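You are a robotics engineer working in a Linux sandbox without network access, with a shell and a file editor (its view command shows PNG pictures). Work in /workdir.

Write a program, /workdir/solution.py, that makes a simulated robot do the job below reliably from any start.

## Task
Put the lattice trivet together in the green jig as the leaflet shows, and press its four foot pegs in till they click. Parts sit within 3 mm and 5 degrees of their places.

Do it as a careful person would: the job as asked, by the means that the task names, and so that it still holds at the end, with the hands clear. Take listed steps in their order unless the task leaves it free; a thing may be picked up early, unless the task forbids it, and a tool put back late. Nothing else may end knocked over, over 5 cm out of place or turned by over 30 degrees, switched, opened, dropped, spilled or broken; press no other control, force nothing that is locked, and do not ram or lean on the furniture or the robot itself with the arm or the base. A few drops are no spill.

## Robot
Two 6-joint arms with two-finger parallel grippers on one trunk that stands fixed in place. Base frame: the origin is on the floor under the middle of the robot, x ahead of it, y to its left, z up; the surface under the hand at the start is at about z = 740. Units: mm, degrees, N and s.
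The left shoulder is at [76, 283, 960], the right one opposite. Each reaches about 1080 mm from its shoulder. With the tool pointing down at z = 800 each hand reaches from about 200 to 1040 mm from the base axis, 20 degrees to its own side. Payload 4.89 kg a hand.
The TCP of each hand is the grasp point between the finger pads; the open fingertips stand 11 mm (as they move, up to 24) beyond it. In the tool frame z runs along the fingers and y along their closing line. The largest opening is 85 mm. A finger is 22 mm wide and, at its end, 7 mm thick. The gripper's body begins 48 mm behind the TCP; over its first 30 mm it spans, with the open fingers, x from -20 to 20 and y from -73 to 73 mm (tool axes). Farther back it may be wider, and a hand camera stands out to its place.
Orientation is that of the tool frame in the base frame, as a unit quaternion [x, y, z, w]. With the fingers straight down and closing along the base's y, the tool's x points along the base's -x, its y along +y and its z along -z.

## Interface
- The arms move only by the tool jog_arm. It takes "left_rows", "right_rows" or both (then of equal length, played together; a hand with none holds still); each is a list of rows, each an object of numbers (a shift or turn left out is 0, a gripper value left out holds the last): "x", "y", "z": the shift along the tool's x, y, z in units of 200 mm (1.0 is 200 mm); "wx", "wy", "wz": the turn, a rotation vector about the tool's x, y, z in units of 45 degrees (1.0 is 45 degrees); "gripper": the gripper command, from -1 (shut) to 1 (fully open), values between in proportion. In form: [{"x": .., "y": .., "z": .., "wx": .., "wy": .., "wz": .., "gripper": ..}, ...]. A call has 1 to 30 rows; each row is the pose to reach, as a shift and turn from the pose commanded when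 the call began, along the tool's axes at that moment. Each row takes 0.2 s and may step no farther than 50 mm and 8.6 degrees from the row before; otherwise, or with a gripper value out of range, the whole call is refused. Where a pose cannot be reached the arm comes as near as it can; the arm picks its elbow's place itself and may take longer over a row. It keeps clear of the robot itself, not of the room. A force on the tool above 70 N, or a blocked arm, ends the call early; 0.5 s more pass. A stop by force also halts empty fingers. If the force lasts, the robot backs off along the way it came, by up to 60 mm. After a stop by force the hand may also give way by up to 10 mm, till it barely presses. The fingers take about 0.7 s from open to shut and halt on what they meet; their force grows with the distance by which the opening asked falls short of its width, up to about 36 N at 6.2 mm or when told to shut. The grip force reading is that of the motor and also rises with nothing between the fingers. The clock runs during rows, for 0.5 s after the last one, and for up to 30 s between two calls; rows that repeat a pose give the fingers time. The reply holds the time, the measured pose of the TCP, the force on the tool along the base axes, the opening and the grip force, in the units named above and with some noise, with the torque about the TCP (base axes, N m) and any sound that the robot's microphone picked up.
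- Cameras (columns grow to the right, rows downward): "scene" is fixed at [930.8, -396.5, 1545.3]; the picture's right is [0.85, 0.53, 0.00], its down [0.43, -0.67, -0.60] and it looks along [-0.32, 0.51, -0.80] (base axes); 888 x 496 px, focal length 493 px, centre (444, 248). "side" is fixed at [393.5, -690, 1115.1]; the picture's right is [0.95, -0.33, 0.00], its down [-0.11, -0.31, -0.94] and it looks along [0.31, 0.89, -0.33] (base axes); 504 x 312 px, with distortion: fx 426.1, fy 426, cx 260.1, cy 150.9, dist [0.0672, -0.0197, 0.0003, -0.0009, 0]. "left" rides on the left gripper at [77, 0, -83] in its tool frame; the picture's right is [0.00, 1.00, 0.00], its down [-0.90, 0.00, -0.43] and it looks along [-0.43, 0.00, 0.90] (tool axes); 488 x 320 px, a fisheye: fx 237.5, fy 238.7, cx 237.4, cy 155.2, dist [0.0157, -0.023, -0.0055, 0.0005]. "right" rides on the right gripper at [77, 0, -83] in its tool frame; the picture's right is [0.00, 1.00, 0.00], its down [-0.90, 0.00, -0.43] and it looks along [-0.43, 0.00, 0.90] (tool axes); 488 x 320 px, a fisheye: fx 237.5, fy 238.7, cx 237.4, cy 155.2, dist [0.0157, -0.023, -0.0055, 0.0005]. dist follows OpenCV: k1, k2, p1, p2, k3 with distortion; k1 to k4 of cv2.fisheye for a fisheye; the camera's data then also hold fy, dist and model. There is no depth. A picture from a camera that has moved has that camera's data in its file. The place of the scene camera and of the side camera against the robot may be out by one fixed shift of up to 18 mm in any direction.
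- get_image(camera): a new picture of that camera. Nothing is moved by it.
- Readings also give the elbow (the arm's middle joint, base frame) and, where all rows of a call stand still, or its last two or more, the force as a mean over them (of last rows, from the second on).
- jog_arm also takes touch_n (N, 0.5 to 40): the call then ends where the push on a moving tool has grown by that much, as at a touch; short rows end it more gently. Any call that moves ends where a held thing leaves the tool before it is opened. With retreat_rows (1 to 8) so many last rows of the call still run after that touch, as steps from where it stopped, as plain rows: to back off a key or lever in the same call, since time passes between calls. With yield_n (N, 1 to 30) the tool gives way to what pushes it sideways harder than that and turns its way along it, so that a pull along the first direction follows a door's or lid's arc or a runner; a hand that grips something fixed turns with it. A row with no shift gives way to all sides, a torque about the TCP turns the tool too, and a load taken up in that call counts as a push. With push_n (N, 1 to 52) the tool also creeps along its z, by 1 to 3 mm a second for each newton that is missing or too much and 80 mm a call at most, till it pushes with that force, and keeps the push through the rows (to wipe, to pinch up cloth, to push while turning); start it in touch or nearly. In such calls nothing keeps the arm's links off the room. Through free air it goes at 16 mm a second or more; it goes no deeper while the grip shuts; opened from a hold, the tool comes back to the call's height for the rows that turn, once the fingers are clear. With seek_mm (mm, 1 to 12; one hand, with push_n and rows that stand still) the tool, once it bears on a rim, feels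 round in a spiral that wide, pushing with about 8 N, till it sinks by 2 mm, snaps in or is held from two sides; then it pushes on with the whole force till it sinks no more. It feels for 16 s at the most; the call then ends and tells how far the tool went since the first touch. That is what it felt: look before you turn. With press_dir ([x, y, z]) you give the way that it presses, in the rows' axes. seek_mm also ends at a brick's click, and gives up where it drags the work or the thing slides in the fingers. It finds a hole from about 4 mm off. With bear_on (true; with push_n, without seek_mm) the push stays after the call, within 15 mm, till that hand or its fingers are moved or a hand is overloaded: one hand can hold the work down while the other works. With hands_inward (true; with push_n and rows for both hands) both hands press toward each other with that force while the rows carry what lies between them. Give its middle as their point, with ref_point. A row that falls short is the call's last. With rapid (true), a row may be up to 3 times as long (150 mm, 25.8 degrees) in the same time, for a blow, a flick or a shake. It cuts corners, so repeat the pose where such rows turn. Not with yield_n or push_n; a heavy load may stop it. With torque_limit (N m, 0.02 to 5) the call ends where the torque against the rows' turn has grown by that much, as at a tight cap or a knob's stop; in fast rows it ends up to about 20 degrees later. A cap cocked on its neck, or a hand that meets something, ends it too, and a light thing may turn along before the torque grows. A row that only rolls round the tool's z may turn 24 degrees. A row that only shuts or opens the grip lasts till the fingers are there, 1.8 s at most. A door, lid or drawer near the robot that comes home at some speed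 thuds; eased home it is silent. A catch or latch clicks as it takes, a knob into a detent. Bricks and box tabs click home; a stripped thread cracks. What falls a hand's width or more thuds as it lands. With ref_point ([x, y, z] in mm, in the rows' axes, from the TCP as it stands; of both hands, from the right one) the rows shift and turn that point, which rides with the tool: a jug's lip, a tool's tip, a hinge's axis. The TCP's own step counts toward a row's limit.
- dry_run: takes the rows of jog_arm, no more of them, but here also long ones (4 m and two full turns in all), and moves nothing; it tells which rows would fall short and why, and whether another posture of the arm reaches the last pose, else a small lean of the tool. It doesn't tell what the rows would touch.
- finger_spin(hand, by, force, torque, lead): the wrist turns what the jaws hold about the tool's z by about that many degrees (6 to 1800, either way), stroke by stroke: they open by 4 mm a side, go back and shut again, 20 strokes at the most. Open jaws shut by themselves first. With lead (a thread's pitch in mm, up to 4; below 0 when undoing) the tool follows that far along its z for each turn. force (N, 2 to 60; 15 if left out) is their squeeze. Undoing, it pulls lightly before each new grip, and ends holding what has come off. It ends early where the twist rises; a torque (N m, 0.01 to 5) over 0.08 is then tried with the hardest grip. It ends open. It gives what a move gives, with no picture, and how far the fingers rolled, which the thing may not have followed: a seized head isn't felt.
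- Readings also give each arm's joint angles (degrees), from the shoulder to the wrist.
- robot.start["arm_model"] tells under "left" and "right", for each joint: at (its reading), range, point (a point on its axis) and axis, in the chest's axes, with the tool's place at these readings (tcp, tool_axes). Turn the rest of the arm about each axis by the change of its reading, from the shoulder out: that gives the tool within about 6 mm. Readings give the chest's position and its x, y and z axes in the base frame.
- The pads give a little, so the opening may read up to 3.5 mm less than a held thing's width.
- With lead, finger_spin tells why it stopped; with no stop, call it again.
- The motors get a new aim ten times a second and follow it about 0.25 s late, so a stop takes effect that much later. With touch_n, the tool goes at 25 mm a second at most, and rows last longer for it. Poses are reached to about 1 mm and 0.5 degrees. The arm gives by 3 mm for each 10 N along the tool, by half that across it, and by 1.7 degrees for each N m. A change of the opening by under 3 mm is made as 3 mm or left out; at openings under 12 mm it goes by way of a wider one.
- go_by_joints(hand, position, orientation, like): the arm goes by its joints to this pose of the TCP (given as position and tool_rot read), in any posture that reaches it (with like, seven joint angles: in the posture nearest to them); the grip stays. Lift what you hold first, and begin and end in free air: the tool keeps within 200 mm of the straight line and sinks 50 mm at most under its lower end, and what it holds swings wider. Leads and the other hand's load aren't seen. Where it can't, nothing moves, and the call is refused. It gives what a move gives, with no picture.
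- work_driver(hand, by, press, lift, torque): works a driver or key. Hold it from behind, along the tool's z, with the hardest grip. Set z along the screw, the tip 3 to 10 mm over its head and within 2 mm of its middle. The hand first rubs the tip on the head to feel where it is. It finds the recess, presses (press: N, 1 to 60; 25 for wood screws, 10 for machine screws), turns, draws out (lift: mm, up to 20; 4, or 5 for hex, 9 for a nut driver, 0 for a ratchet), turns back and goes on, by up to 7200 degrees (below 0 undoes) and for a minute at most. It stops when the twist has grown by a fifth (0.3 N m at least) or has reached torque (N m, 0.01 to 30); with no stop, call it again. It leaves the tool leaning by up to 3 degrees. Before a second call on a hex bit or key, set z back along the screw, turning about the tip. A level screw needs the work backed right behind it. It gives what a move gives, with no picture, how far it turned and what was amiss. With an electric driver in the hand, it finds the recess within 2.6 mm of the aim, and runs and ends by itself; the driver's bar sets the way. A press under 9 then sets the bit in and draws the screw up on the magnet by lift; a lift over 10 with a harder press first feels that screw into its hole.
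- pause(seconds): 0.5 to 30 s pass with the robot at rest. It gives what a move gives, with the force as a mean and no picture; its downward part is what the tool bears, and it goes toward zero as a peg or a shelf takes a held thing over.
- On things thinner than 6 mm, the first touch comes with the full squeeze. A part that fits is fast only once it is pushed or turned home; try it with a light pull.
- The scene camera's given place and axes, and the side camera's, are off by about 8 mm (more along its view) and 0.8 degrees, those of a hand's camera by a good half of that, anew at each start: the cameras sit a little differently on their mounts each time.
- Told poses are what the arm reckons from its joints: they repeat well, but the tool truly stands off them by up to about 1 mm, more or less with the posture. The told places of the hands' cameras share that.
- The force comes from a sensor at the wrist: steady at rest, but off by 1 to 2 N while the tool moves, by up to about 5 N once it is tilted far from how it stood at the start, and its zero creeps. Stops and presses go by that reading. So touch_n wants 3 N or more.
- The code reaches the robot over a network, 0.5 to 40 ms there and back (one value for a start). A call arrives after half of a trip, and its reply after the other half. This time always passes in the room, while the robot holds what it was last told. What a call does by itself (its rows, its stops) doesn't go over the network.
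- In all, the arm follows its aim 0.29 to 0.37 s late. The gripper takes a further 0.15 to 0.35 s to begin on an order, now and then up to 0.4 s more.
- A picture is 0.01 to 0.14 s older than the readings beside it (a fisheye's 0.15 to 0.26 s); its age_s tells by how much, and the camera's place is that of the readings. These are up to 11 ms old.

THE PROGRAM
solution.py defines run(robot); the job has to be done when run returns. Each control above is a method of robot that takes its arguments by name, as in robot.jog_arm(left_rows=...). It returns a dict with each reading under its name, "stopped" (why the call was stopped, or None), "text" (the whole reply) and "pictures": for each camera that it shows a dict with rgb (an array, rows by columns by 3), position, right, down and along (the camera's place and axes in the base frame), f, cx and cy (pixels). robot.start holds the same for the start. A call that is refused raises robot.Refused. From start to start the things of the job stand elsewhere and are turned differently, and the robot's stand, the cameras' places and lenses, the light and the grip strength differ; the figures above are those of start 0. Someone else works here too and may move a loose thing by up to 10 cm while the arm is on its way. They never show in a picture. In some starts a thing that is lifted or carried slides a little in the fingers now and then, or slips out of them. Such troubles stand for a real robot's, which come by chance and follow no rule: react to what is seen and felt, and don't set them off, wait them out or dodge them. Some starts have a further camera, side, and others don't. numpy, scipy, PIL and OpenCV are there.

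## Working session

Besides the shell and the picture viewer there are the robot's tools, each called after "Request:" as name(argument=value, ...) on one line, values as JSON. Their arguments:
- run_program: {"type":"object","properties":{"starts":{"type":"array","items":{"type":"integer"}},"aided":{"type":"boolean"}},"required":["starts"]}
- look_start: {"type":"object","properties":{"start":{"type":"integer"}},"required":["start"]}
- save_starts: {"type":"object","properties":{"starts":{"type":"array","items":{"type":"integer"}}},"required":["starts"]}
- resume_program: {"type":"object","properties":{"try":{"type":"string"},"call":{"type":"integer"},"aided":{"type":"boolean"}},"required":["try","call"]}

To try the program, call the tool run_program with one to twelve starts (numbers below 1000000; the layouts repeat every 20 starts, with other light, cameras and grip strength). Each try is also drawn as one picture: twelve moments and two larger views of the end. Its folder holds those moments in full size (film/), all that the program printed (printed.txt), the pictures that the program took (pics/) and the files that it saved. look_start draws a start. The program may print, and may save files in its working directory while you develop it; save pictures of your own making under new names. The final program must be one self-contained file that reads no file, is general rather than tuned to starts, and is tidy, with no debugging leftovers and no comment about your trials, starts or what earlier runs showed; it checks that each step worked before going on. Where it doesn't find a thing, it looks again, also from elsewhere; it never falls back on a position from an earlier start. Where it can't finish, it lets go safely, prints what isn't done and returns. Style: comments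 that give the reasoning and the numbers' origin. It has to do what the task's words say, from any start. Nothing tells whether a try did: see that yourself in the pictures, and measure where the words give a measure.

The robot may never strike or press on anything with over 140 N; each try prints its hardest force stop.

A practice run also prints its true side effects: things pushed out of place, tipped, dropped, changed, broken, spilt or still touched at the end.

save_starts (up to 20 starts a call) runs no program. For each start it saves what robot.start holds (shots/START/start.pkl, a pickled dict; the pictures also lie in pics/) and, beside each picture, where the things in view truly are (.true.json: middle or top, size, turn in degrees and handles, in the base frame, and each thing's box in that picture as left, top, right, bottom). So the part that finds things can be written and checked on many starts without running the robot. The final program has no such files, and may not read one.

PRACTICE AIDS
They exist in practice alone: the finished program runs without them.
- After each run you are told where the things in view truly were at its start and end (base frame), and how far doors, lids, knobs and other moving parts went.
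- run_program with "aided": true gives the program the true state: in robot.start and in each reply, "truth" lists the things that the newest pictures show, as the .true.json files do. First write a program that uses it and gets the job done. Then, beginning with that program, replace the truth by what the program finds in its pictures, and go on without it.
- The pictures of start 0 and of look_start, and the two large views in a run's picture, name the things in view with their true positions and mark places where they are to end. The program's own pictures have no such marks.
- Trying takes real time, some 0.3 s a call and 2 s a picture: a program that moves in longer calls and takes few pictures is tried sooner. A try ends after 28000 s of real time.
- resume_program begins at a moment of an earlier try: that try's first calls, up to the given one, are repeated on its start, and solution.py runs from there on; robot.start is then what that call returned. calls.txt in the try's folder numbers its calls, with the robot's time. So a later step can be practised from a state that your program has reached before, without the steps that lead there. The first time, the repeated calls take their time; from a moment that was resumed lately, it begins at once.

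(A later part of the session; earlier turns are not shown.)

```bash
cd /workdir; wc -l src/* solution.py; cat dev/build.sh; cat src/a_model.py
```

```text
   259 src/a_model.py
   344 src/b_vision.py
   180 src/c_arm.py
   202 src/d_plan.py
   637 src/e_job.py
  1654 solution.py
  3276 total
#!/bin/bash
# build.sh            -> final solution.py
# build.sh FILE...    -> with #DBG lines and the given harness files appended
cd /workdir
if [ $# -eq 0 ]; then cat src/[a-z]_*.py | grep -v '#DBG$' > solution.py; else cat src/[a-z]_*.py "$@" > solution.py; fi
cat src/[a-z]_*.py > dev/sol.py
python3 -m py_compile solution.py && wc -l solution.py
"""Put the lattice trivet together in its jig and press the four foot pegs in.

The leaflet's order: drilled walnut slats into the outer grooves, notches up;
plain walnut slats into the inner ones; plain maple slats across the inner
notches, notches down; drilled maple slats across the outer ones; a peg into
each corner.

The parts fit with about 0.5 mm to spare on a side, less than the arms and the
cameras are true to. So the program keeps a model of the kit, draws it as a
hand camera should see it, and shifts each part until its edges lie on those in
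the picture. A held part and its place are measured in the same picture, where
the camera's error cancels. Touch then tells whether the part went in.

Units are mm, degrees and N.
"""
import copy
import functools
import itertools

import cv2
import numpy as np
from scipy.optimize import least_squares
from scipy.spatial.transform import Rotation


# ------------------------------------------------------------------ geometry

def turn(x=0.0, y=0.0, z=0.0):
    """The matrix of a rotation vector."""
    return cv2.Rodrigues(np.radians([x, y, z]))[0]


def turn_of(matrix):
    """The rotation vector of a matrix."""
    return Rotation.from_matrix(matrix).as_rotvec(degrees=True)


def wrap(angle, period=360):
    return (angle + period / 2) % period - period / 2


class Pose:
    """A frame: a @ b chains two, and calling one maps points out of it."""

    def __init__(self, p=(0, 0, 0), R=np.eye(3)):
        self.p, self.R = np.array(p, float), np.array(R, float)

    def __matmul__(self, other):
        return Pose(self(other.p), self.R @ other.R)

    def __call__(self, points):
        return np.asarray(points, float) @ self.R.T + self.p

    def inv(self):
        return Pose(-self.R.T @ self.p, self.R.T)

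    def vector(self):
        return np.r_[self.p, turn_of(self.R)]

    def nudged(self, vector):
        """Shifted and turned along its own axes."""
        return self @ Pose(vector[:3], turn(*vector[3:]))

    def turned(self, x=0.0, y=0.0, z=0.0):
        return self @ Pose(R=turn(x, y, z))

    def raised(self, dz):
        return Pose(self.p + (0, 0, dz), self.R)

    def yaw(self):
        return np.degrees(np.arctan2(self.R[1, 0], self.R[0, 0]))

    def levelled(self, z):
        """Upright, with the same heading, at height z."""
        return Pose((*self.p[:2], z), turn(z=self.yaw()))


DOWN = np.diag([-1.0, 1.0, -1.0])       # fingers down, camera toward the robot


def attitude(yaw=0.0, lean=0.0, roll=0.0):
    """A tool's orientation. A lean above 0 lowers the camera's side."""
    return turn(z=yaw) @ turn(roll, -lean) @ DOWN


def angles_of(R):
    """The yaw, lean and roll that `attitude` takes to give R."""
    q = Rotation.from_matrix(R @ DOWN).as_quat()
    yaw = wrap(2 * np.degrees(np.arctan2(q[2], q[3])))
    tilt = turn_of(turn(z=-yaw) @ R @ DOWN)
    return np.array([yaw, -tilt[1], tilt[0]])


def between(a, b, shares):
    """Tool poses from a to b. The yaw never passes 180, where the wrist ends."""
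    first, last = angles_of(a.R), angles_of(b.R)
    return [Pose(a.p + t * (b.p - a.p), attitude(*(first + t * (last - first))))
            for t in shares]


def grid(*axes):
    return np.array(list(itertools.product(*axes)), float)


# ------------------------------------------------------------------- the kit
# Sizes are those of the kit's parts, measured in close pictures of them.

LINES = np.array([-69.0, -23.0, 23.0, 69.0])    # grooves and notches, 46 apart
LENGTH, WIDTH, HEIGHT = 180.0, 18.0, 20.0       # a slat
NOTCH, HOLE = 19.2, 4.5                         # notch's width, hole's radius
JIG, JIG_HEIGHT = 197.6, 13.0
GROOVE_LENGTH, GROOVE_WIDTH, GROOVE_DEPTH = 181.0, 18.9, 4.7
HEAD, HEAD_HEIGHT = 7.8, 13.0                   # a peg's head: radius, height
STEM, STEM_LENGTH = 4.0, 16.0
BOARD_X, BOARD_Y = (-118, 202), (-390, 390)     # the kit's board, from the jig
BOARD_HEIGHT, RACK_HEIGHT = 19.0, 14.0
RACKED = 22.5                                   # a racked peg's head over the board
TABLE = 740.0                                   # roughly; the task gives it

# Places in the jig's frame, whose origin is the middle of its top. A slat's
# origin is its middle, with x along it; a peg's is the middle of its head.
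SLAT_Z = HEIGHT / 2 - GROOVE_DEPTH
PEG_Z = SLAT_Z + HEIGHT / 2 + HEAD_HEIGHT / 2
STEPS = (
    [('walnut', abs(x) > 46, Pose((x, 0, SLAT_Z), turn(z=90))) for x in LINES[[0, 3, 1, 2]]]
    + [('maple', abs(y) > 46, Pose((0, y, SLAT_Z))) for y in LINES[[2, 1, 3, 0]]]
    + [('peg', False, Pose((x, y, PEG_Z))) for y in LINES[[0, 3]] for x in LINES[[3, 0]]])

# The colour of a top face, and how bright a side face is beside it.
COLOURS = {'board': ((165, 138, 102), 0.6), 'jig': ((80, 122, 96), 0.3),
           'walnut': ((72, 48, 42), 0.5), 'maple': ((240, 232, 205), 0.58),
           'peg': ((130, 84, 38), 1.0), 'rack': ((195, 168, 120), 0.55),
           'hand': ((25, 25, 25), 1.0)}


class Solid:
    """A box, or the upright cylinder in it. Edges near a `masked` one aren't used."""

    def __init__(self, x, y, z, cylinder=False, masked=False, holes=()):
        self.lo, self.hi = np.sort([x, y, z], axis=1).T.astype(float)
        self.cylinder, self.masked, self.holes = cylinder, masked, holes
        self.corners = grid(x, y, z)
        self.points = grid(*np.linspace(self.lo, self.hi, 4).T)


def both(half):
    return -half, half


def lands(length, cut):
    """What is left of a length between four cuts."""
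    edges = np.ravel([LINES - cut / 2, LINES + cut / 2], 'F')
    return np.r_[-length / 2, edges, length / 2].reshape(-1, 2)


@functools.lru_cache(None)
def shape(stuff, drilled):
    if stuff == 'jig':
        whole, top = both(JIG / 2), (-GROOVE_DEPTH, 0)
        solids = [Solid(whole, whole, (-JIG_HEIGHT, -GROOVE_DEPTH))]
        solids += [Solid(x, y, top)
                   for x, y in itertools.product(lands(GROOVE_LENGTH, GROOVE_WIDTH), repeat=2)]
        for side in both(1):
            rim = side * GROOVE_LENGTH / 2, side * JIG / 2
            solids += [Solid(whole, rim, top), Solid(rim, whole, top)]
            # The jig has 1.2 mm of play between four battens, so they say nothing of its place.
            batten, low = (side * 100, side * 112), (-JIG_HEIGHT, -5)
            solids += [Solid(batten, both(70), low, masked=True),
                       Solid(both(70), batten, low, masked=True)]
        return solids
    if stuff == 'board':                        # in the jig's frame
        return [Solid(BOARD_X, BOARD_Y, (-JIG_HEIGHT - BOARD_HEIGHT, -JIG_HEIGHT))]
    if stuff == 'rack':                         # the piece of it round one peg
        return [Solid(both(12), both(25), (-RACK_HEIGHT, 0))]
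    if stuff == 'peg':                          # both its ends are bevelled
        top, tip = HEAD_HEIGHT / 2, -HEAD_HEIGHT / 2 - STEM_LENGTH
        return [Solid(both(r), both(r), z, cylinder=True) for r, z in (
            (HEAD - 2, (top - 2, top)), (HEAD, (-top, top - 2)),
            (STEM, (tip + 2, -top)), (STEM - 1, (tip, tip + 2)))]
    notched = HEIGHT / 2 if stuff == 'walnut' else -HEIGHT / 2
    spine = Solid(both(LENGTH / 2), both(WIDTH / 2), (-notched, 0),
                  holes=LINES[[0, 3]] if drilled else ())
    return [spine] + [Solid(x, both(WIDTH / 2), (0, notched)) for x in lands(LENGTH, NOTCH)]


class Part:
    """A thing of the model. `place` is its pose in the jig, once it is seated."""

    def __init__(self, stuff, pose):
        self.stuff, self.pose, self.place = stuff, pose, None
        self.drilled, self.holes_seen = False, 0.0      # the verdict, and the evidence for it

    @property
    def solids(self):
        return shape(self.stuff, self.drilled)

    @property
    def name(self):
        return name_of(self.stuff, self.drilled)

    def outline(self):
        """Points round the part, in its own frame, no more than 10 mm apart."""
        if self.stuff != 'peg':
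            return grid(np.linspace(*both(LENGTH / 2), 19), both(WIDTH / 2), both(HEIGHT / 2))
        ring = np.array([turn(z=a)[:, 0] for a in range(0, 360, 30)])
        top = HEAD_HEIGHT / 2
        return np.vstack([ring * r + (0, 0, z)
                          for r, z in ((HEAD, top), (HEAD, -top), (STEM, -top - STEM_LENGTH))])


def name_of(stuff, drilled):
    if stuff == 'peg':
        return 'foot peg'
    return f"{'drilled' if drilled else 'plain'} {stuff} slat"


# ------------------------------------------------------------------ the hand

FINGER, FINGER_THICKNESS = 22.0, 7.5


def tip_of(gap):
    """How far the fingertips stand beyond the TCP: they swing back as they open."""
    return float(np.interp(gap, [20, 45, 65, 85], [24, 22.5, 18, 11]))


class Hand:
    """The gripper as its own camera sees it, with a margin."""

    stuff = 'hand'

    def __init__(self, pose, gap):
        self.pose, tip, half = pose, tip_of(gap), gap / 2
        self.solids = [Solid(both(30), both(45), (-90, -48), masked=True)]
        for x, y, z in ((11, (half, half + 7.5), (tip - 38, tip)),
                        (9, (half + 5, half + 16), (tip - 40, tip - 8)),
                        (14, (half + 1, half + 30), (tip - 55, tip - 33)),
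                        (20, (half * 0.6, half + 20), (-70, tip - 50)),
                        (14, (half + 15, half * 0.4 + 58), (-70, tip - 45))):
            self.solids += [Solid(both(x), side * np.array(y), z, masked=True) for side in both(1)]


@functools.lru_cache(None)
def hand_points(gap):
    """Where the hand would touch something first, in the tool's frame."""
    tip, half = tip_of(gap), gap / 2
    across = np.linspace(*both(FINGER / 2), 5)
    pads = half, half + FINGER_THICKNESS
    one_side = np.vstack([
        grid(across, pads, (tip, tip - 10, tip - 20)),
        grid(across, [half + 15], [tip - 25]),                      # finger's back
        grid((-14, 0, 14), [half + 30], [tip - 42]),                # its joint
        grid((-20, 0, 20), [half * 0.3 + 60], (-60, -80)),          # the knuckle
        grid((-38, 0, 38), (0, 38), (-95, -150)),                   # the body
        grid((-58,), (0, 20), (-83,)),                              # the box on its back
        [(x, y, z) for x, z in ((77, -79), (99, -90)) for y in (0, 14)]])       # the camera
    return np.vstack([one_side, one_side * (1, -1, 1)])
```

```bash
cd /workdir; cat src/b_vision.py
```

```text
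# -------------------------------------------------------------------- seeing

MASKED, NOBODY = 62, 63         # owners of a drawn pixel that are no part's index


class View:
    """One picture and the camera that took it."""

    ray_tables = {}

    def __init__(self, picture):
        self.rgb = np.asarray(picture['rgb'], np.float32)
        u, _, vt = np.linalg.svd(np.array([picture[k] for k in ('right', 'down', 'along')], float).T)
        self.pose = Pose(picture['position'], u @ vt)
        self.focal = np.array([picture['f'], picture.get('fy', picture['f'])])
        self.centre = np.array([picture['cx'], picture['cy']])
        # The lens, as a table of the picture's radius for each angle off its axis.
        k = np.r_[picture.get('dist', []), np.zeros(5)]
        self.angles = a = np.radians(np.linspace(0, 75, 1500))
        if picture.get('model') == 'fisheye':
            radii = a * np.polyval(np.r_[k[3::-1], 1], a * a)
        else:
            radii = np.tan(a) * np.polyval([k[4], k[1], k[0], 1], np.tan(a) ** 2)
        self.radii = np.maximum.accumulate(radii)
        # Four jittered rays a pixel, so that drawn edges move by less than a pixel.
        lens = self.rgb.shape, *self.focal, *self.centre, *k
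        if lens not in self.ray_tables:
            h, w = self.rgb.shape[:2]
            uv = np.dstack(np.meshgrid(np.arange(2 * w), np.arange(2 * h))) / 2 - 0.25
            uv += np.random.default_rng(0).uniform(-0.25, 0.25, uv.shape)
            self.ray_tables[lens] = self.rays(uv).astype(np.float32)
        self.fine_rays = self.ray_tables[lens]
        self.hand = []

    def project(self, points):
        q = (np.asarray(points, float) - self.pose.p) @ self.pose.R
        r = np.maximum(np.hypot(q[..., 0], q[..., 1]), 1e-9)
        radius = np.interp(np.arctan2(r, q[..., 2]), self.angles, self.radii, right=10)
        return q[..., :2] * (radius / r)[..., None] * self.focal + self.centre

    def rays(self, uv):
        m = (uv - self.centre) / self.focal
        r = np.maximum(np.linalg.norm(m, axis=-1), 1e-9)
        a = np.interp(r, self.radii, self.angles)
        return np.concatenate([m * (np.sin(a) / r)[..., None], np.cos(a)[..., None]], -1)

    def lit(self):
        """The pixels inside the lens's image circle, which is dark from 57 degrees on."""
        return self.fine_rays[::2, ::2, 2] > np.cos(np.radians(55))

    def window(self, points, margin):
        """The part of the view round these points, or None where they are outside it."""
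        uv, size = self.project(points), self.rgb.shape[1::-1]
        u0, v0 = np.clip(uv.min(0) - margin, 0, size).astype(int)
        u1, v1 = np.clip(uv.max(0) + margin, 0, size).astype(int)
        if min(u1 - u0, v1 - v0) < margin:
            return None
        cut = copy.copy(self)
        cut.rgb, cut.centre = self.rgb[v0:v1, u0:u1], self.centre - (u0, v0)
        cut.fine_rays = self.fine_rays[2 * v0:2 * v1, 2 * u0:2 * u1]
        return cut


def sample(image, uv, outside=None):
    uv = uv.astype(np.float32)
    border = cv2.BORDER_REPLICATE if outside is None else cv2.BORDER_CONSTANT
    return cv2.remap(image, uv[..., 0], uv[..., 1], cv2.INTER_LINEAR,
                     borderMode=border, borderValue=[outside or 0] * 3)


def hit(solid, eye, rays):
    """Where rays enter a solid: how far, whether at all, and through which axis's face."""
    with np.errstate(divide='ignore', invalid='ignore'):
        slabs = [(np.float32(lo - e) / d, np.float32(hi - e) / d)
                 for lo, hi, e, d in zip(solid.lo, solid.hi, eye, rays)]
        near, far = [np.minimum(*t) for t in slabs], [np.maximum(*t) for t in slabs]
        if solid.cylinder:
            a, b = rays[0] ** 2 + rays[1] ** 2, eye[0] * rays[0] + eye[1] * rays[1]
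            root = np.sqrt(b * b - a * (eye[0] ** 2 + eye[1] ** 2 - solid.hi[0] ** 2))
            near[0] = near[1] = (-b - root) / a
            far[0] = far[1] = (-b + root) / a
        t = np.maximum(np.maximum(near[0], near[1]), near[2])
        met = (t < np.minimum(np.minimum(far[0], far[1]), far[2])) & (t > 0)
    return t, met, np.where(t == near[2], 2, np.where(t == near[1], 1, 0))


def draw(view, parts):
    """The model as this view should show it; at twice the size, its depth and owners."""
    h, w = view.fine_rays.shape[:2]
    depth, owner = np.full((h, w), 2000, np.float32), np.full((h, w), NOBODY, np.int32)
    colour = np.tile(np.float32(COLOURS['board'][0]), (h, w, 1))
    for index, part in enumerate(parts + view.hand):
        camera = part.pose.inv() @ view.pose
        eye = camera.p.astype(np.float32)
        tint, side = COLOURS[part.stuff]
        uv = view.project(part.pose([solid.points for solid in part.solids])) * 2
        starts = np.clip(uv.min(1) - 8, 0, (w, h)).astype(int)
        ends = np.clip(uv.max(1) + 8, 0, (w, h)).astype(int)
        for solid, (u0, v0), (u1, v1) in zip(part.solids, starts, ends):
            if u0 >= u1 or v0 >= v1:
                continue
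            area = np.s_[v0:v1, u0:u1]
            rays = cv2.split(cv2.transform(view.fine_rays[area], camera.R))
            t, met, axis = hit(solid, eye, rays)
            met &= t < depth[area]
            t, axis = t[met], axis[met]
            shade = (side + (1 - side) * np.abs(part.pose.R[2]))[axis]
            for x in solid.holes:
                off = np.hypot(eye[0] + t * rays[0][met] - x, eye[1] + t * rays[1][met])
                shade[(axis == 2) & (off < HOLE)] = 0.2
            depth[area][met], colour[area][met] = t, shade[:, None] * tint
            owner[area][met] = MASKED if solid.masked else index
    return cv2.resize(colour, None, fx=0.5, fy=0.5, interpolation=cv2.INTER_AREA), depth, owner


def usable(view, owner):
    """Pixels that are in the image circle and 4 px clear of the hand and the battens."""
    masked = (owner[::2, ::2] == MASKED).astype(np.uint8)
    return view.lit() & (cv2.dilate(masked, np.ones((9, 9))) == 0)


def points_of(parts):
    return np.vstack([part.pose(solid.points) for part in parts for solid in part.solids])


def match_edges(view, wanted, others, reach):
    """Find the drawn edges of the wanted parts in the picture, within `reach` pixels.

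    Gives the number of edge points, and for those found: the point in the room,
    the edge's normal, where it is seen, and which of its sides is the brighter.
    """
    view = view.window(points_of(wanted), reach + 14)
    if view is None:
        return 0, None
    drawn, depth, owner = draw(view, wanted + others)
    drawn = cv2.GaussianBlur(drawn, None, 0.9)              # about the lens's blur
    # An edge belongs to the nearest thing beside it. Depth and owner go into one number for that.
    nearest = cv2.erode((np.round(depth * 20) * 64 + owner).astype(np.float32), np.ones((5, 5)))
    distance, whose = np.divmod(nearest[::2, ::2].astype(np.int64), 64)
    gx, gy = cv2.Sobel(drawn, -1, 1, 0) / 8, cv2.Sobel(drawn, -1, 0, 1) / 8
    xx, yy, xy = [cv2.blur(g.sum(2), (5, 5)) for g in (gx * gx, gy * gy, gx * gy)]
    power = np.sqrt((gx * gx + gy * gy).sum(2))
    no_corner = np.hypot(xx - yy, 2 * xy) > 0.75 * (xx + yy)
    edge = (power > 6) & no_corner & usable(view, owner) & (whose < len(wanted))
    v, u = np.add(np.nonzero(edge[5:-5, 5:-5]), 5)
    if not len(u):
        return 0, None
    angle = np.arctan2(2 * xy[v, u], xx[v, u] - yy[v, u]) / 2
    uv, normal = np.c_[u, v].astype(float), np.c_[np.cos(angle), np.sin(angle)]
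    crest = sample(power, uv[:, None] + normal[:, None] * [[-1], [0], [1]]).argmax(1) == 1
    if not crest.any():
        return 0, None
    u, v, uv, normal = u[crest], v[crest], uv[crest], normal[crest]

    def slopes(image, count):
        """The colour's slope across each edge, in half-pixel steps."""
        line = uv[:, None] + normal[:, None] * (np.arange(-count - 1, count + 2) / 2)[:, None]
        along = normal[:, None, ::-1] * (1, -1)
        profile = sum(sample(image, line + step * along) for step in (-1, 0, 1)) / 3
        return profile[:, 2:] - profile[:, :-2]

    # Slide the drawn slope, dimmed to the light at that spot, along the one that is seen.
    half, steps = 6, 2 * reach
    light = cv2.GaussianBlur(view.rgb.sum(2), None, 7) / cv2.GaussianBlur(drawn.sum(2), None, 7)
    model = slopes(drawn, half) * light[v, u, None, None].clip(0.15, 2)
    seen = np.lib.stride_tricks.sliding_window_view(slopes(view.rgb, half + steps), 2 * half + 1, 1)
    taper = np.hanning(2 * half + 3)[1:-1, None].astype(np.float32)
    overlap = np.einsum('nscw,nwc->ns', seen, model * taper)
    size = np.sqrt((model * model * taper).sum((1, 2)))[:, None] + 1e-6
    energy = np.einsum('nscw,w->ns', seen * seen, taper[:, 0])
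    likeness = overlap / size / np.sqrt(energy + (0.15 * size) ** 2)
    rank = likeness * (overlap / size ** 2).clip(1e-3, 1) ** 0.25       # faint edges count less
    best, each = rank[:, 1:-1].argmax(1) + 1, np.arange(len(uv))
    before, peak, after = (rank[each, best + step] for step in (-1, 0, 1))
    fine = np.clip((before - after) / np.minimum(2 * (before - 2 * peak + after), -1e-9), -1, 1)
    found = (likeness[each, best] > 0.6) & (peak >= before) & (peak >= after)
    points = view.pose(view.rays(uv) * distance[v, u, None] / 20)
    goal = uv + normal * ((best - steps + fine) / 2)[:, None]
    brighter = np.tanh(model[:, half].sum(1) / 10)
    return len(uv), (view, points[found], normal[found], goal[found], brighter[found])


def fit(views, scene, part, sigma, reaches, riders=(), axes=None):
    """Move a part, and those riding on it, until their edges lie on the pictures'.

    `sigma` says how far it may be off now: three shifts and three turns along its
    own axes, or along `axes`. Gives the share of the edge points that end within 0.8 px.
    """
    wanted = [part, *riders]
    others = [other for other in scene if other not in wanted]
    start = part.pose if axes is None else Pose(part.pose.p, axes)
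    seats = [start.inv() @ each.pose for each in wanted]
    # The seventh unknown is how far bright bleeds into dark, in pixels.
    sigma, x = np.r_[np.maximum(sigma, 1e-3), 0.3], np.zeros(7)
    for reach in reaches:
        counts, matches = zip(*[match_edges(view, wanted, others, reach) for view in views])
        edges = [(view, start.nudged(x[:6]).inv()(points), *rest)
                 for view, points, *rest in filter(None, matches)]
        if sum(len(edge[1]) for edge in edges) < 8:
            return 0.0

        def misses(x):
            pose = start.nudged(x[:6])
            return np.concatenate([((view.project(pose(points)) - goal) * normal).sum(1) - x[6] * brighter
                                   for view, points, normal, goal, brighter in edges])

        for scale in reach / np.array([2, 4, 6, 6]):        # ever stricter with strays
            miss = misses(x)
            slope = np.array([(misses(x + step) - miss) / 0.01 for step in np.eye(7) * 0.01])
            weight = 1 / (1 + (miss / scale) ** 2) / 1.5 ** 2       # 1.5 px: neighbours err alike
            x -= np.linalg.solve(slope * weight @ slope.T + np.diag(sigma ** -2),
                                 slope @ (weight * miss) + x / sigma ** 2)
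        for each, seat in zip(wanted, seats):
            each.pose = start.nudged(x[:6]) @ seat
    return float((np.abs(misses(x)) < 0.8).sum() / sum(counts))


def looks_like(rgb, stuff):
    """From -1 (surely not) to 1, for each pixel.

    Colours are compared with the board's, as logarithms of ratios, which shadows
    change little. Each limit lies midway between the kit's materials and is
    divided by their spread.
    """
    log = np.log(cv2.GaussianBlur(rgb, None, 0.8) + 1) - np.log(np.float32(COLOURS['board'][0]))
    light = log[..., 1]
    red, blue = log[..., 0] - light, log[..., 2] - light
    tests = {'jig': ((-0.25 - red) / 0.08, (0.33 - blue) / 0.08, (light + 1.8) / 0.3),
             'walnut': ((red + 0.4 * blue - 0.06) / 0.04, (-0.4 - light) / 0.2),
             'maple': ((blue - red - 0.19) / 0.06, (red + 0.36) / 0.05, light / 0.15),
             'peg': ((0.25 * light - blue - 0.12) / 0.1, (red + 0.06 * light - 0.11) / 0.04)}[stuff]
    return np.clip(np.min(tests, axis=0), -1, 1)


def unexplained(view, scene, stuff):
    """Like `looks_like`, but 0 where the view is blocked or the model has that stuff."""
    drawn, _, owner = draw(view, scene)
    theirs = np.isin(owner[::2, ::2], [i for i, part in enumerate(scene) if part.stuff == stuff])
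    known = cv2.dilate(theirs.astype(np.uint8), np.ones((5, 5))) > 0
    seen = looks_like(view.rgb, stuff)
    return np.where(known, np.minimum(seen, 0), seen) * usable(view, owner)


def spots(views, scene, stuff, levels, middle, half, floor=None):
    """Where the views show something of that stuff and size which the model lacks.

    The views are laid onto level planes, where they agree only at the thing's own
    height, and searched with its footprint. Things look larger on lower planes, so
    with a `floor` those too low to lie on it are left out. Gives the scores (1 is a perfect
    match) and poses of its top face, best first.
    """
    size, rim, yaws, cell = {'jig': ((JIG, JIG), 20, range(-45, 45, 3), 4.0),
                             'peg': ((12, 12), 10, (0,), 2.0)}.get(
        stuff, ((LENGTH, WIDTH), 10, range(-90, 90, 3), 2.0))
    x, y = np.meshgrid(*[np.arange(m - h, m + h, cell) for m, h in zip(middle, half)])
    maps = [unexplained(view, scene, stuff).astype(np.float32) for view in views]
    span = np.ceil((np.hypot(*size) / 2 + rim) / cell)
    near = np.dstack(np.meshgrid(*[np.arange(-span, span + 1) * cell] * 2))
    best, where = np.full(x.shape, -1.0), np.zeros((*x.shape, 2))
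    for z in levels:
        plane = np.dstack([x, y, np.full_like(x, z)])
        laid = [sample(m, view.project(plane), outside=0) for m, view in zip(maps, views)]
        possible = floor is None or floor(plane) < z - 0.7 * size[1]
        plan = np.sum(laid, axis=0) / np.maximum(np.count_nonzero(laid, axis=0), 1)
        for yaw in yaws:
            beyond = (np.abs(near @ turn(z=yaw)[:2, :2]) - np.divide(size, 2)).max(2)
            inside, round_it = beyond <= 0, (beyond > 3) & (beyond <= 3 + rim)
            kernel = (2 * inside / inside.sum() - round_it / round_it.sum()) / 3
            score = cv2.filter2D(plan.astype(np.float32), -1, kernel, borderType=cv2.BORDER_CONSTANT)
            better = (score > best) & possible
            best[better], where[better] = score[better], (z, yaw)
    found = []
    while len(found) < 8 and best.max() > 0.1:
        at = np.unravel_index(best.argmax(), best.shape)
        pose = Pose((x[at], y[at], where[at][0]), turn(z=where[at][1]))
        found.append((best[at], pose))
        local = pose.inv()(np.dstack([x, y, np.zeros_like(x)]))[..., :2]
        best[(np.abs(local) < np.add(size, (0, 4)) * 0.75 + 6).all(2)] = -1
    return found


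def agreement(views, scene, part):
    """How much better the pictures are explained with the part in the model than without it.

    Gives that and the part's drawn area, in square mm a view. The first is about half
    the second where the part is there, and as far below 0 where it isn't.
    """
    others = [other for other in scene if other is not part]
    total = area = 0.0
    for view in views:
        view = view.window(points_of([part]), 14)
        if view is None:
            continue
        drawn, depth, owner = draw(view, [part] + others)
        if not np.any(owner == 0):
            continue
        weight = (usable(view, owner) * np.median(depth[owner == 0]) ** 2 / view.focal.prod()).astype(np.float32)
        seen = np.log(cv2.GaussianBlur(view.rgb, None, 0.7) + 8)
        for sign, model in ((-1, drawn), (1, draw(view, others)[0])):
            miss = seen - np.log(cv2.GaussianBlur(model, None, 1.1) + 8)
            light = miss.mean(2)
            # Shadows change the light widely and the hue a little; no pixel counts more than once.
            shadow = cv2.blur(light * weight, (61, 61)) / (cv2.blur(weight, (61, 61)) + 1e-6)
            error = ((light - shadow) / 0.5) ** 2 + (((miss - light[..., None]) / 0.2) ** 2).sum(2)
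            total += sign * (weight * error / (1 + error)).sum()
        area += weight[owner[::2, ::2] == 0].sum()
    return total / len(views), area / len(views)


def hole_contrast(views, scene, slat):
    """How much darker the slat is where its holes would be than round them, as a logarithm.

    None where no view shows those spots.
    """
    others = [other for other in scene if other is not slat]
    face = 0 if slat.stuff == 'walnut' else HEIGHT / 2      # a walnut's holes are in its notches
    ring = np.array([turn(z=a)[:, 0] for a in range(0, 360, 15)])
    discs = np.array([np.vstack([ring * r for r in radii]) for radii in ((1.5, 3), (6.2, 7.5))])
    contrasts, weights = [], []
    for view, x in itertools.product(views, LINES[[0, 3]]):
        points = slat.pose(discs + (x, 0, face))
        cut = view.window(points.reshape(-1, 3), 8)
        if cut is None:
            continue
        _, depth, owner = draw(cut, [slat] + others)
        uv, distance = cut.project(points), np.linalg.norm(points - cut.pose.p, axis=2)
        clear = (sample(usable(cut, owner).astype(np.float32), uv, outside=0) > 0.9) & (
            np.abs(sample(depth, uv * 2 + 0.5) - distance) < 2)
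        if clear.mean(1).min() > 0.5:
            inner, outer = (np.log(row[ok] + 2).mean() for row, ok in zip(sample(cut.rgb.mean(2), uv), clear))
            contrasts.append(outer - inner)
            weights.append(distance.mean() ** -4)           # near views resolve it much better
    return float(np.average(contrasts, weights=weights)) if contrasts else None


def fit_best(views, scene, part, guesses, sigma, reaches, axes=None):
    """Fit a part from each guess (a weight and a pose), keep the best, and give its support."""
    results = []
    for weight, part.pose in guesses:
        support = fit(views, scene, part, sigma, reaches, axes=axes)
        gain = max(agreement(views, scene, part)[0], 1) if len(guesses) > 1 else 1
        results.append((weight * support * gain, support, part.pose))
    _, support, part.pose = max(results, key=lambda result: result[0])
    return support
```

```bash
cd /workdir; cat src/c_arm.py src/d_plan.py
```

```text
# -------------------------------------------------------------------- moving

RELEASED = 28       # an opening that lets go of a slat or a peg
CLEARANCE = 10      # under a carried part: enough if it sags, and only a short fall


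class Trouble(Exception):
    """A step failed in a way that another try may mend."""


class Arm:
    """One arm with its gripper and camera. `load` is the part it holds, at `held` in its frame."""

    def __init__(self, robot, side):
        self.robot, self.side, self.sign = robot, side, 1 if side == 'left' else -1
        self.read(robot.start)
        self.load = self.held = self.plumb = None
        self.clicked, self.gripped = False, 0       # a peg's click was heard; the load's width
        self.camera = self.pose.inv() @ View(robot.start['pictures'][side]).pose
        self.gain = np.ones(3)          # the camera's white balance
        self.level = None               # the height of the jig's top, as this arm reckons it
        # Rows count from the commanded pose, which is never told, and the joints stick
        # about 0.5 mm off it. So it is reckoned here, and corrected by a running mean.
        self.aim, self.readings = self.pose, np.ones(6)
        model = robot.start['arm_model'][side]
        chest = Pose(robot.start['chest position'], np.transpose(robot.start['chest axes']))
        real = [i for i, axis in enumerate(model['axis']) if np.any(axis)]
        self.home, self.ranges = np.array(model['at'])[real], np.array(model['range'])[real]
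        self.axes = np.array(model['axis'])[real] @ chest.R.T
        self.pivots = chest(model['point'])[real]
        self.home_tool = chest @ Pose(model['tcp'], np.transpose(model['tool_axes']))

    def read(self, reply):
        self.pose = Pose(reply[self.side + '_position'],
                         Rotation.from_quat(reply[self.side + '_tool_rot']).as_matrix())
        self.gap = reply[self.side + '_finger_gap']
        self.reply = reply  #DBG

    def reaches(self, goal):
        """Whether the arm gets there in its first posture, with room in every joint."""
        if abs(angles_of(goal.R)[0]) > 135:
            return False
        joints = self.home.astype(float)
        for aim in between(self.home_tool, goal, (0.25, 0.5, 0.75, 1, 1, 1, 1)):
            link, axes, pivots = Pose(), [], []
            for axis, pivot, angle in zip(self.axes, self.pivots, joints - self.home):
                axes.append(link.R @ axis)
                pivots.append(link(pivot))
                R = turn(*axis * angle)
                link = link @ Pose(pivot - R @ pivot, R)
            tool = link @ self.home_tool
            # Turns are weighed by the 300 mm from the wrist to the fingers.
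            miss = np.r_[aim.p - tool.p, 300 * np.radians(turn_of(aim.R @ tool.R.T))]
            slope = np.c_[np.cross(axes, tool.p - pivots), 300 * np.array(axes)]
            joints += np.degrees(np.linalg.solve(slope @ slope.T + 100 * np.eye(6), slope @ miss))
        room = np.minimum(joints - self.ranges[:, 0], self.ranges[:, 1] - joints)
        # A straight elbow (third joint) or a straight wrist (fifth) makes the arm sluggish.
        return (np.linalg.norm(miss) < 2 and room.min() > 6 and joints[2] > 22
                and 25 < abs(joints[4]) < 155)

    def play(self, poses, gap=None, touching=False, **options):
        """Go through these poses, one a row. Gives False where a touch ended that early."""
        for first in range(0, len(poses), 30):
            chunk = poses[first:first + 30]
            units = [200] * 3 + [45] * 3
            rows = [dict(zip(('x', 'y', 'z', 'wx', 'wy', 'wz'),
                             ((self.aim.inv() @ pose).vector() / units).tolist())) for pose in chunk]
            if gap is not None:
                rows[0]['gripper'] = gap / 42.5 - 1
            try:
                reply = self.robot.jog_arm(**{self.side + '_rows': rows}, **options)
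            except self.robot.Refused as refusal:
                raise Trouble(f'a move was refused: {refusal}') from None
            self.read(reply)
            self.clicked |= 'snap' in str(reply.get('heard'))
            self.heard = reply.get('heard') or ''; self.heard and print('      heard', self.heard)  #DBG
            stopped = reply['stopped']
            self.reckon(chunk, stopped, touching, options)
            if self.load and (self.gap < self.gripped / 2 or 'left the tool' in (stopped or '')):
                name, self.load.pose = self.load.name, self.pose @ self.held
                self.load = None
                raise Trouble(f'the {name} slipped out of the fingers')
            if stopped and not options:
                raise Trouble(f'the arm was {stopped}')
            if stopped:
                return False
        return True

    def reckon(self, poses, stopped, touching, options):
        """Work out the commanded pose after a call."""
        if stopped and ('now the measured' in stopped or not options) or 'seek_mm' in options:
            self.aim, self.readings = self.pose, np.zeros(6)
        elif stopped or 'push_n' in options:                # those moves go straight down
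            nearest = min(poses[::-1], key=lambda pose: np.linalg.norm(pose.p - self.pose.p))
            last = nearest if stopped else poses[-1]
            self.aim, self.readings[2] = last.raised(self.pose.p[2] - last.p[2]), 0
        elif touching:
            self.aim = poses[-1]
        else:
            aim = poses[-1]
            off = np.r_[self.pose.p - aim.p, turn_of(self.pose.R @ aim.R.T)]
            self.readings = np.minimum(self.readings + 1, 8)
            self.readings[np.abs(off) > 2.5] = 1            # too far for sticking joints
            off /= self.readings
            self.aim = Pose(aim.p + off[:3], turn(*off[3:]) @ aim.R)

    def go(self, *goals, step=35.0, settle=1, **options):
        """Go straight from goal to goal, `step` mm and at most 7 degrees a row."""
        path = [self.aim]
        for goal in goals:
            far = np.linalg.norm(goal.p - path[-1].p) / step
            round_ = np.linalg.norm(angles_of(goal.R) - angles_of(path[-1].R)) / 7
            count = int(np.ceil(max(far, round_, 1)))
            path += between(path[-1], goal, np.arange(1, count + 1) / count)
        return self.play(path[1:] + path[-1:] * settle, **options)

    def feel(self, goal, force, step=1.5):
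        """Creep toward a pose till the push has grown by `force`. Gives whether it did."""
        return not self.go(goal, step=step, settle=0, touching=True, touch_n=force)

    def bear(self, force, wiggle=0):
        """Press straight down, at rest or going round a spiral that wide and back."""
        rows = [self.aim] * 3
        if wiggle:
            radii = wiggle * np.interp(np.arange(28), (0, 14, 20, 27), (0.3, 1, 1, 0))
            rows = [Pose(self.aim.p + turn(z=50 * i)[:, 0] * r, self.aim.R) for i, r in enumerate(radii)] + rows[:2]
        self.play(rows, push_n=force, press_dir=(-self.aim.R[2]).tolist())

    def grip(self, gap):
        self.play([self.aim], gap=gap, touching=True)

    def look(self):
        reply = self.robot.get_image(camera=self.side)
        view = View(reply['pictures'][self.side])
        view.pose = self.pose @ self.camera
        view.hand = [Hand(self.pose, self.gap)]
        view.truth = reply.get('truth'); view.picture = reply['pictures'][self.side]; view.gap = self.gap; view.keys = list(reply)  #DBG
        if self.load:
            self.load.pose = self.pose @ self.held
        return view


class Floor:
    """How high the model stands at each spot, in 1 mm cells, grown sideways by `margin`."""

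    HALF = 700

    def __init__(self, jig, parts, margin=0):
        self.jig, self.board = jig.pose, jig.pose.p[2] - JIG_HEIGHT
        self.corner = jig.pose.p[:2] - self.HALF
        self.map = np.full((2 * self.HALF,) * 2, self.board - BOARD_HEIGHT, np.float32)
        bodies = [part.pose(solid.corners) for part in parts for solid in part.solids]
        for body in sorted(bodies, key=lambda corners: corners[:, 2].max()):
            hull = cv2.convexHull(np.round(body[:, :2] - self.corner).astype(np.int32))
            cv2.fillConvexPoly(self.map, hull, float(body[:, 2].max()))
        self.map = cv2.dilate(self.map, np.ones((2 * margin + 1,) * 2, np.uint8))

    def __call__(self, points):
        cells = np.round(points[..., :2] - self.corner).astype(int).clip(0, 2 * self.HALF - 1)
        # The leaflet leans back behind the board: keep off it with a slope steeper than its own.
        behind = self.jig.inv()(points)[..., 0] - BOARD_X[1] - 18
        return np.maximum(self.map[cells[..., 1], cells[..., 0]], self.board - BOARD_HEIGHT + 2 * behind)

    def clearance(self, points):
        return (points[..., 2] - self(points)).min(-1)

    def bear(self, slat, pose):
        """The pose in which a slat let down here would lie: on its two highest supports."""
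        points = slat.outline()
        heights = (self(pose(points)) - pose(points)[:, 2]).reshape(-1, 4).max(1)
        x = points[::4, 0]
        slopes = (heights[x > 0] - heights[x < 0, None]) / (x[x > 0] - x[x < 0, None])
        middles = heights[x > 0] - slopes * x[x > 0]
        pitch = np.degrees(np.arctan(slopes.flat[middles.argmax()]))
        return Pose(pose.p, turn(*np.cross(pose.R[:, 0], (0, 0, pitch))) @ pose.R).raised(middles.max())

    def allows(self, tool):
        """Whether the wrist keeps from leaning out over the board's ends, where a wall may stand."""
        tip, wrist = np.abs(self.jig.inv()(tool([(0, 0, 0), (0, 0, -300)]))[:, 1])
        return wrist < max(tip, BOARD_Y[1]) + 30


# ------------------------------------------------------------------ planning

def tilt_of(pose):
    return np.degrees(np.arccos(np.clip(pose.R[2, 2], -1, 1)))


def roll_of(pose):
    """How far a slat is rolled about its length; 0 is the way up that it is used."""
    return np.degrees(np.arctan2(pose.R[2, 1], pose.R[2, 2]))


def slat_grasps(slat):
    roll = roll_of(slat.pose)
    # Meet a rolled slat part of the way, from the side that will right it.
    face = 0 if abs(roll) < 65 else 90 * round(roll / 90)
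    square = turn(x=np.clip(roll - face, -20, 20) - roll)
    for spin, lean, along, depth in itertools.product(
            (0, 180), (0, 10, -10, 20), (0, -12, 12, -24, 24, -46, 46, -58, 58), (2, 0, -2, -4)):
        yield abs(lean) / 5 + abs(along) / 4, Pose((along, 0, 0), square @ attitude(spin, lean)), depth


def peg_grasps(peg):
    if tilt_of(peg.pose) < 15:
        for spin, lean, depth in itertools.product(range(0, 360, 30), (0, 10, 20), (5, 3.5, 2, 0)):
            yield lean / 5, Pose(R=attitude(spin - peg.pose.yaw(), lean)), depth
        return
    # A fallen peg is taken by the pads' corner, with the hand leaning part way toward its axis.
    # Hand and peg then share the right angle between them, and neither meets the surface.
    up, axis = peg.pose.R[2], peg.pose.R[:, 2]
    for spin, lean, corner, depth in itertools.product(
            (0, 180), range(-180, 180, 10), (0, -6, 6), (5, 2, -1, -3)):
        R = attitude(np.degrees(np.arctan2(up[1], up[0])) + spin, lean)
        camera_low = (peg.pose.R @ R)[2, 0] < 0
        yield abs(lean) / 10 + 3 * camera_low + abs(corner) / 6, Pose(R[:, 0] * corner, R), depth
    if abs(axis[2]) < 0.3:                  # lying along a wall, it has only its two ends free
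        for spin, depth in itertools.product((90, -90), (4, 2)):
            R = peg.pose.R.T @ attitude(np.degrees(np.arctan2(axis[1], axis[0])) + spin)
            yield 20, Pose((0, 0, -STEM_LENGTH / 2), R), depth
    if axis[2] < -0.3:                      # head down in a cell of the lattice, only its stem
        for spin, lean, depth in itertools.product(range(0, 360, 30), (0, 20, -20, 35, -35), (5, 2)):
            R = peg.pose.R.T @ attitude(spin, lean)
            yield 20 + 20 * abs(R[2, 1]), Pose((0, 0, -HEAD_HEIGHT / 2 - STEM_LENGTH + 4), R), depth


def grasps(part, yaw):
    """Tool poses in the part's frame that would hold it, the best first.

    `depth` is how far the fingertips reach past the grasped point. Deep, central and
    square is best, with little turning from `yaw`; leans are for what lies far away or askew.
    """
    ranked = []
    for cost, frame, depth in (peg_grasps if part.stuff == 'peg' else slat_grasps)(part):
        R = part.pose.R @ frame.R
        if R[2, 2] < -np.cos(np.radians(58)):       # any flatter and the hand's body touches
            grasp = frame @ Pose((0, 0, depth - tip_of(0)))
            turning = abs(angles_of(R)[0]) / 90 + abs(angles_of(R)[0] - yaw) / 400
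            ranked.append((cost - depth + turning, grasp))
    return [grasp for _, grasp in sorted(ranked, key=lambda option: option[0])]


def width_of(part, held):
    """How wide the part is between the jaws."""
    return round(np.ptp(part.outline() @ held.R[1]))


def in_jaws(part, held):
    """How a part that lay at `held` in the tool's frame sits once the jaws have squared it."""
    across, axis = np.eye(3)[1], held.R[:, 2]
    if part.stuff == 'peg' and abs(axis[1]) < 0.7:
        face = (across - axis * axis[1]) / np.sqrt(1 - axis[1] ** 2)
    else:
        face = max(np.r_[held.R.T, -held.R.T], key=lambda normal: normal[1])
    R = turn(*np.degrees(np.cross(face, across))) @ held.R
    spread = part.outline() @ R[1]
    return Pose((held.p[0], -(spread.max() + spread.min()) / 2, held.p[2]), R)


def resting(part, held, jig, side):
    """Orientations in which to let a part go, the best first, each with the one that it falls into.

    Let go within 28 degrees of lying on a face, a slat falls onto that face: its section
    tips only at about 40. A peg is laid with its head toward the arm's own side.
    """
    if part.stuff == 'peg':
        turns = [attitude(yaw, lean) @ held.R for yaw in range(-120, 121, 30) for lean in range(-55, 56, 5)]
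        return [(R, R) for R in sorted(turns, key=lambda R: 4 * abs(R[2, 2]) - side * R[1, 2])[:20]]
    roll = roll_of(part.pose)
    face = 0 if abs(roll) < 135 else 90 * np.sign(roll)
    return [[jig.R @ turn(z=heading) @ turn(x=r) for r in (face + short * np.sign(roll), face)]
            for short in (0, 14, 28) for heading in (90, -90, 0, 180)]


class Planner:
    """Works out how to move one part through the model as it stands."""

    def __init__(self, jig, scene, part):
        self.jig, self.part = jig.pose, part
        others = [other for other in scene if other is not part]
        self.floor, self.wide_floor = Floor(jig, others), Floor(jig, others, margin=4)

    def free(self, arm, tool, lift):
        return self.floor.allows(tool) and arm.reaches(tool) and arm.reaches(tool.raised(lift))

    def hand_clearance(self, tool, *gaps):
        return min(self.floor.clearance(tool(hand_points(gap))) for gap in gaps)

    def grasp(self, arms, place):
        """An arm, a grasp and an opening that bring the part to its place, or else to a better rest."""
        options = []
        for grasp in grasps(self.part, angles_of(arms[0].aim.R)[0]):
            tool, width = self.part.pose @ grasp, width_of(self.part, grasp.inv())
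            # 9 mm of air on each side if there is room for it, else 4.
            for cramped, opening in enumerate((width + 18, width + 8)):
                swept = [self.hand_clearance(tool.nudged((x, 0, 0, 0, 0, 0)), width, opening + 2) for x in both(1)]
                if min(swept) > 1.5:
                    options.append((cramped, grasp, opening))
                    break
        options.sort(key=lambda option: option[0])
        reached = []
        for (_, grasp, opening), arm in itertools.product(options, arms):
            held = in_jaws(self.part, grasp.inv())
            reached.append((arm, grasp, opening, held))
            if self.way_in(arm, held, place) and self.free(arm, self.part.pose @ grasp, 60):
                return arm, grasp, opening
        for arm, grasp, opening, held in reached:
            if self.free(arm, self.part.pose @ grasp, 60) and self.rest(arm, held):
                return arm, grasp, opening
        return None

    def way_in(self, arm, held, place, allowed=None):
        """The tool pose that puts the part, so held, into its place. None if there is none.

        A slat fits either way round, a peg in any. The hand may land `allowed` mm before
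        the part is home. A peg only has to be 6 mm in: the fingertips press it on from there.
        """
        peg, now = self.part.stuff == 'peg', angles_of((self.part.pose @ held.inv()).R)[0]
        if allowed is None:
            allowed = STEM_LENGTH - 6 if peg else -1
        options = []
        for spin in range(0, 360, 30 if peg else 180):
            tool = self.jig @ place.turned(z=spin) @ held.inv()
            if tool.R[2, 2] < -0.5:
                short, yaw = -self.hand_clearance(tool, WIDTH, RELEASED), angles_of(tool.R)[0]
                if short < allowed:
                    options.append((max(short, 0) + (abs(yaw) + 2 * abs(yaw - now)) / 90, tool))
        options.sort(key=lambda option: option[0])
        return next((tool for _, tool in options if self.free(arm, tool, 50)), None)

    def rest(self, arm, held):
        """A tool pose that lays the part on a free spot of the board, better than it lay. Or None.

        A slat on its side needs the hand rolled by 60 degrees. There is room for that only
        with the grasped end over the board's edge, which the search then finds.
        """
        part, floor, side = self.part, self.wide_floor, arm.sign
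        places = self.jig(grid(range(*BOARD_X, 8), range(*BOARD_Y, 8), [-JIG_HEIGHT]))
        places = places[np.abs(floor(places) - floor.board) < 1]
        # Near the arm's own side there is the most freedom to take it again.
        handy = part.pose.p if part.stuff != 'peg' else self.jig((0, side * 200, 0))
        places = places[np.argsort(np.linalg.norm(places - handy, axis=1))]
        for R, flat in resting(part, held, self.jig, side):
            tool = Pose((0, 0, -(part.outline() @ R[2]).min()), R) @ held.inv()
            if tool.R[2, 2] > -0.4:
                continue
            # Leave room for the fingers all round, and have the board bear its middle.
            ring = grid(*[(-18, 0, 18)] * 2, [0])
            room = (part.outline()[::3] @ flat.T)[:, None] + ring * (2 if part.stuff == 'peg' else 1)
            spots = places[floor(places[:, None] + ring).min(1) > floor.board - 1]
            spots = spots[floor(spots[:, None] + room.reshape(-1, 3)).max(1) < floor.board + 1]
            hand = np.vstack([hand_points(gap) for gap in (WIDTH, width_of(part, held) + 18)])
            spots = spots[floor.clearance(spots[:, None] + tool(hand)) > 1]
            for spot in spots[::max(len(spots) // 8, 1)]:
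                if self.free(arm, Pose(spot + tool.p, tool.R), 50):
                    return Pose(spot + tool.p, tool.R)
        return None

    def route(self, arm, goal):
        """Tool poses that carry the load to a goal, low over the model, so that a slip is a short fall.

        Of several curves, the one is taken that passes over the least. None if there is none.
        """
        points = np.vstack([arm.held(self.part.outline()), hand_points(WIDTH)])
        start, shares = arm.aim, np.linspace(0, 1, 61)
        turns = [pose.R for pose in between(start, goal, np.minimum(shares / 0.7, 1))]
        body = points @ np.transpose(turns, (0, 2, 1))
        routes = []
        for bend in grid(*[range(-160, 161, 80)] * 2):
            line = np.zeros((len(shares), 3))
            line[:, :2] = start.p[:2] + shares[:, None] * (goal.p - start.p)[:2] + np.outer(2 * shares * (1 - shares), bend)
            line[:, 2] = CLEARANCE - self.wide_floor.clearance(body + line[:, None])
            fall = line[:, 2] + body[:, :, 2].min(1) - self.floor.board
            routes.append((np.linalg.norm(np.diff(line[:, :2], axis=0), axis=1) @ fall[1:].clip(CLEARANCE) ** 2, line))
        for _, line in sorted(routes, key=lambda route: route[0]):
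            # Rise early and sink late, by 1 mm for each mm of the way.
            apart = np.linalg.norm(line[:, None, :2] - line[:, :2], axis=2)
            line[:, 2] = (line[:, 2] - (apart - 8).clip(0)).max(1)
            path = [Pose(p, R) for p, R in zip(line, turns)]
            if all(self.floor.allows(pose) and arm.reaches(pose) for pose in path[::10]):
                return path
        return None
```

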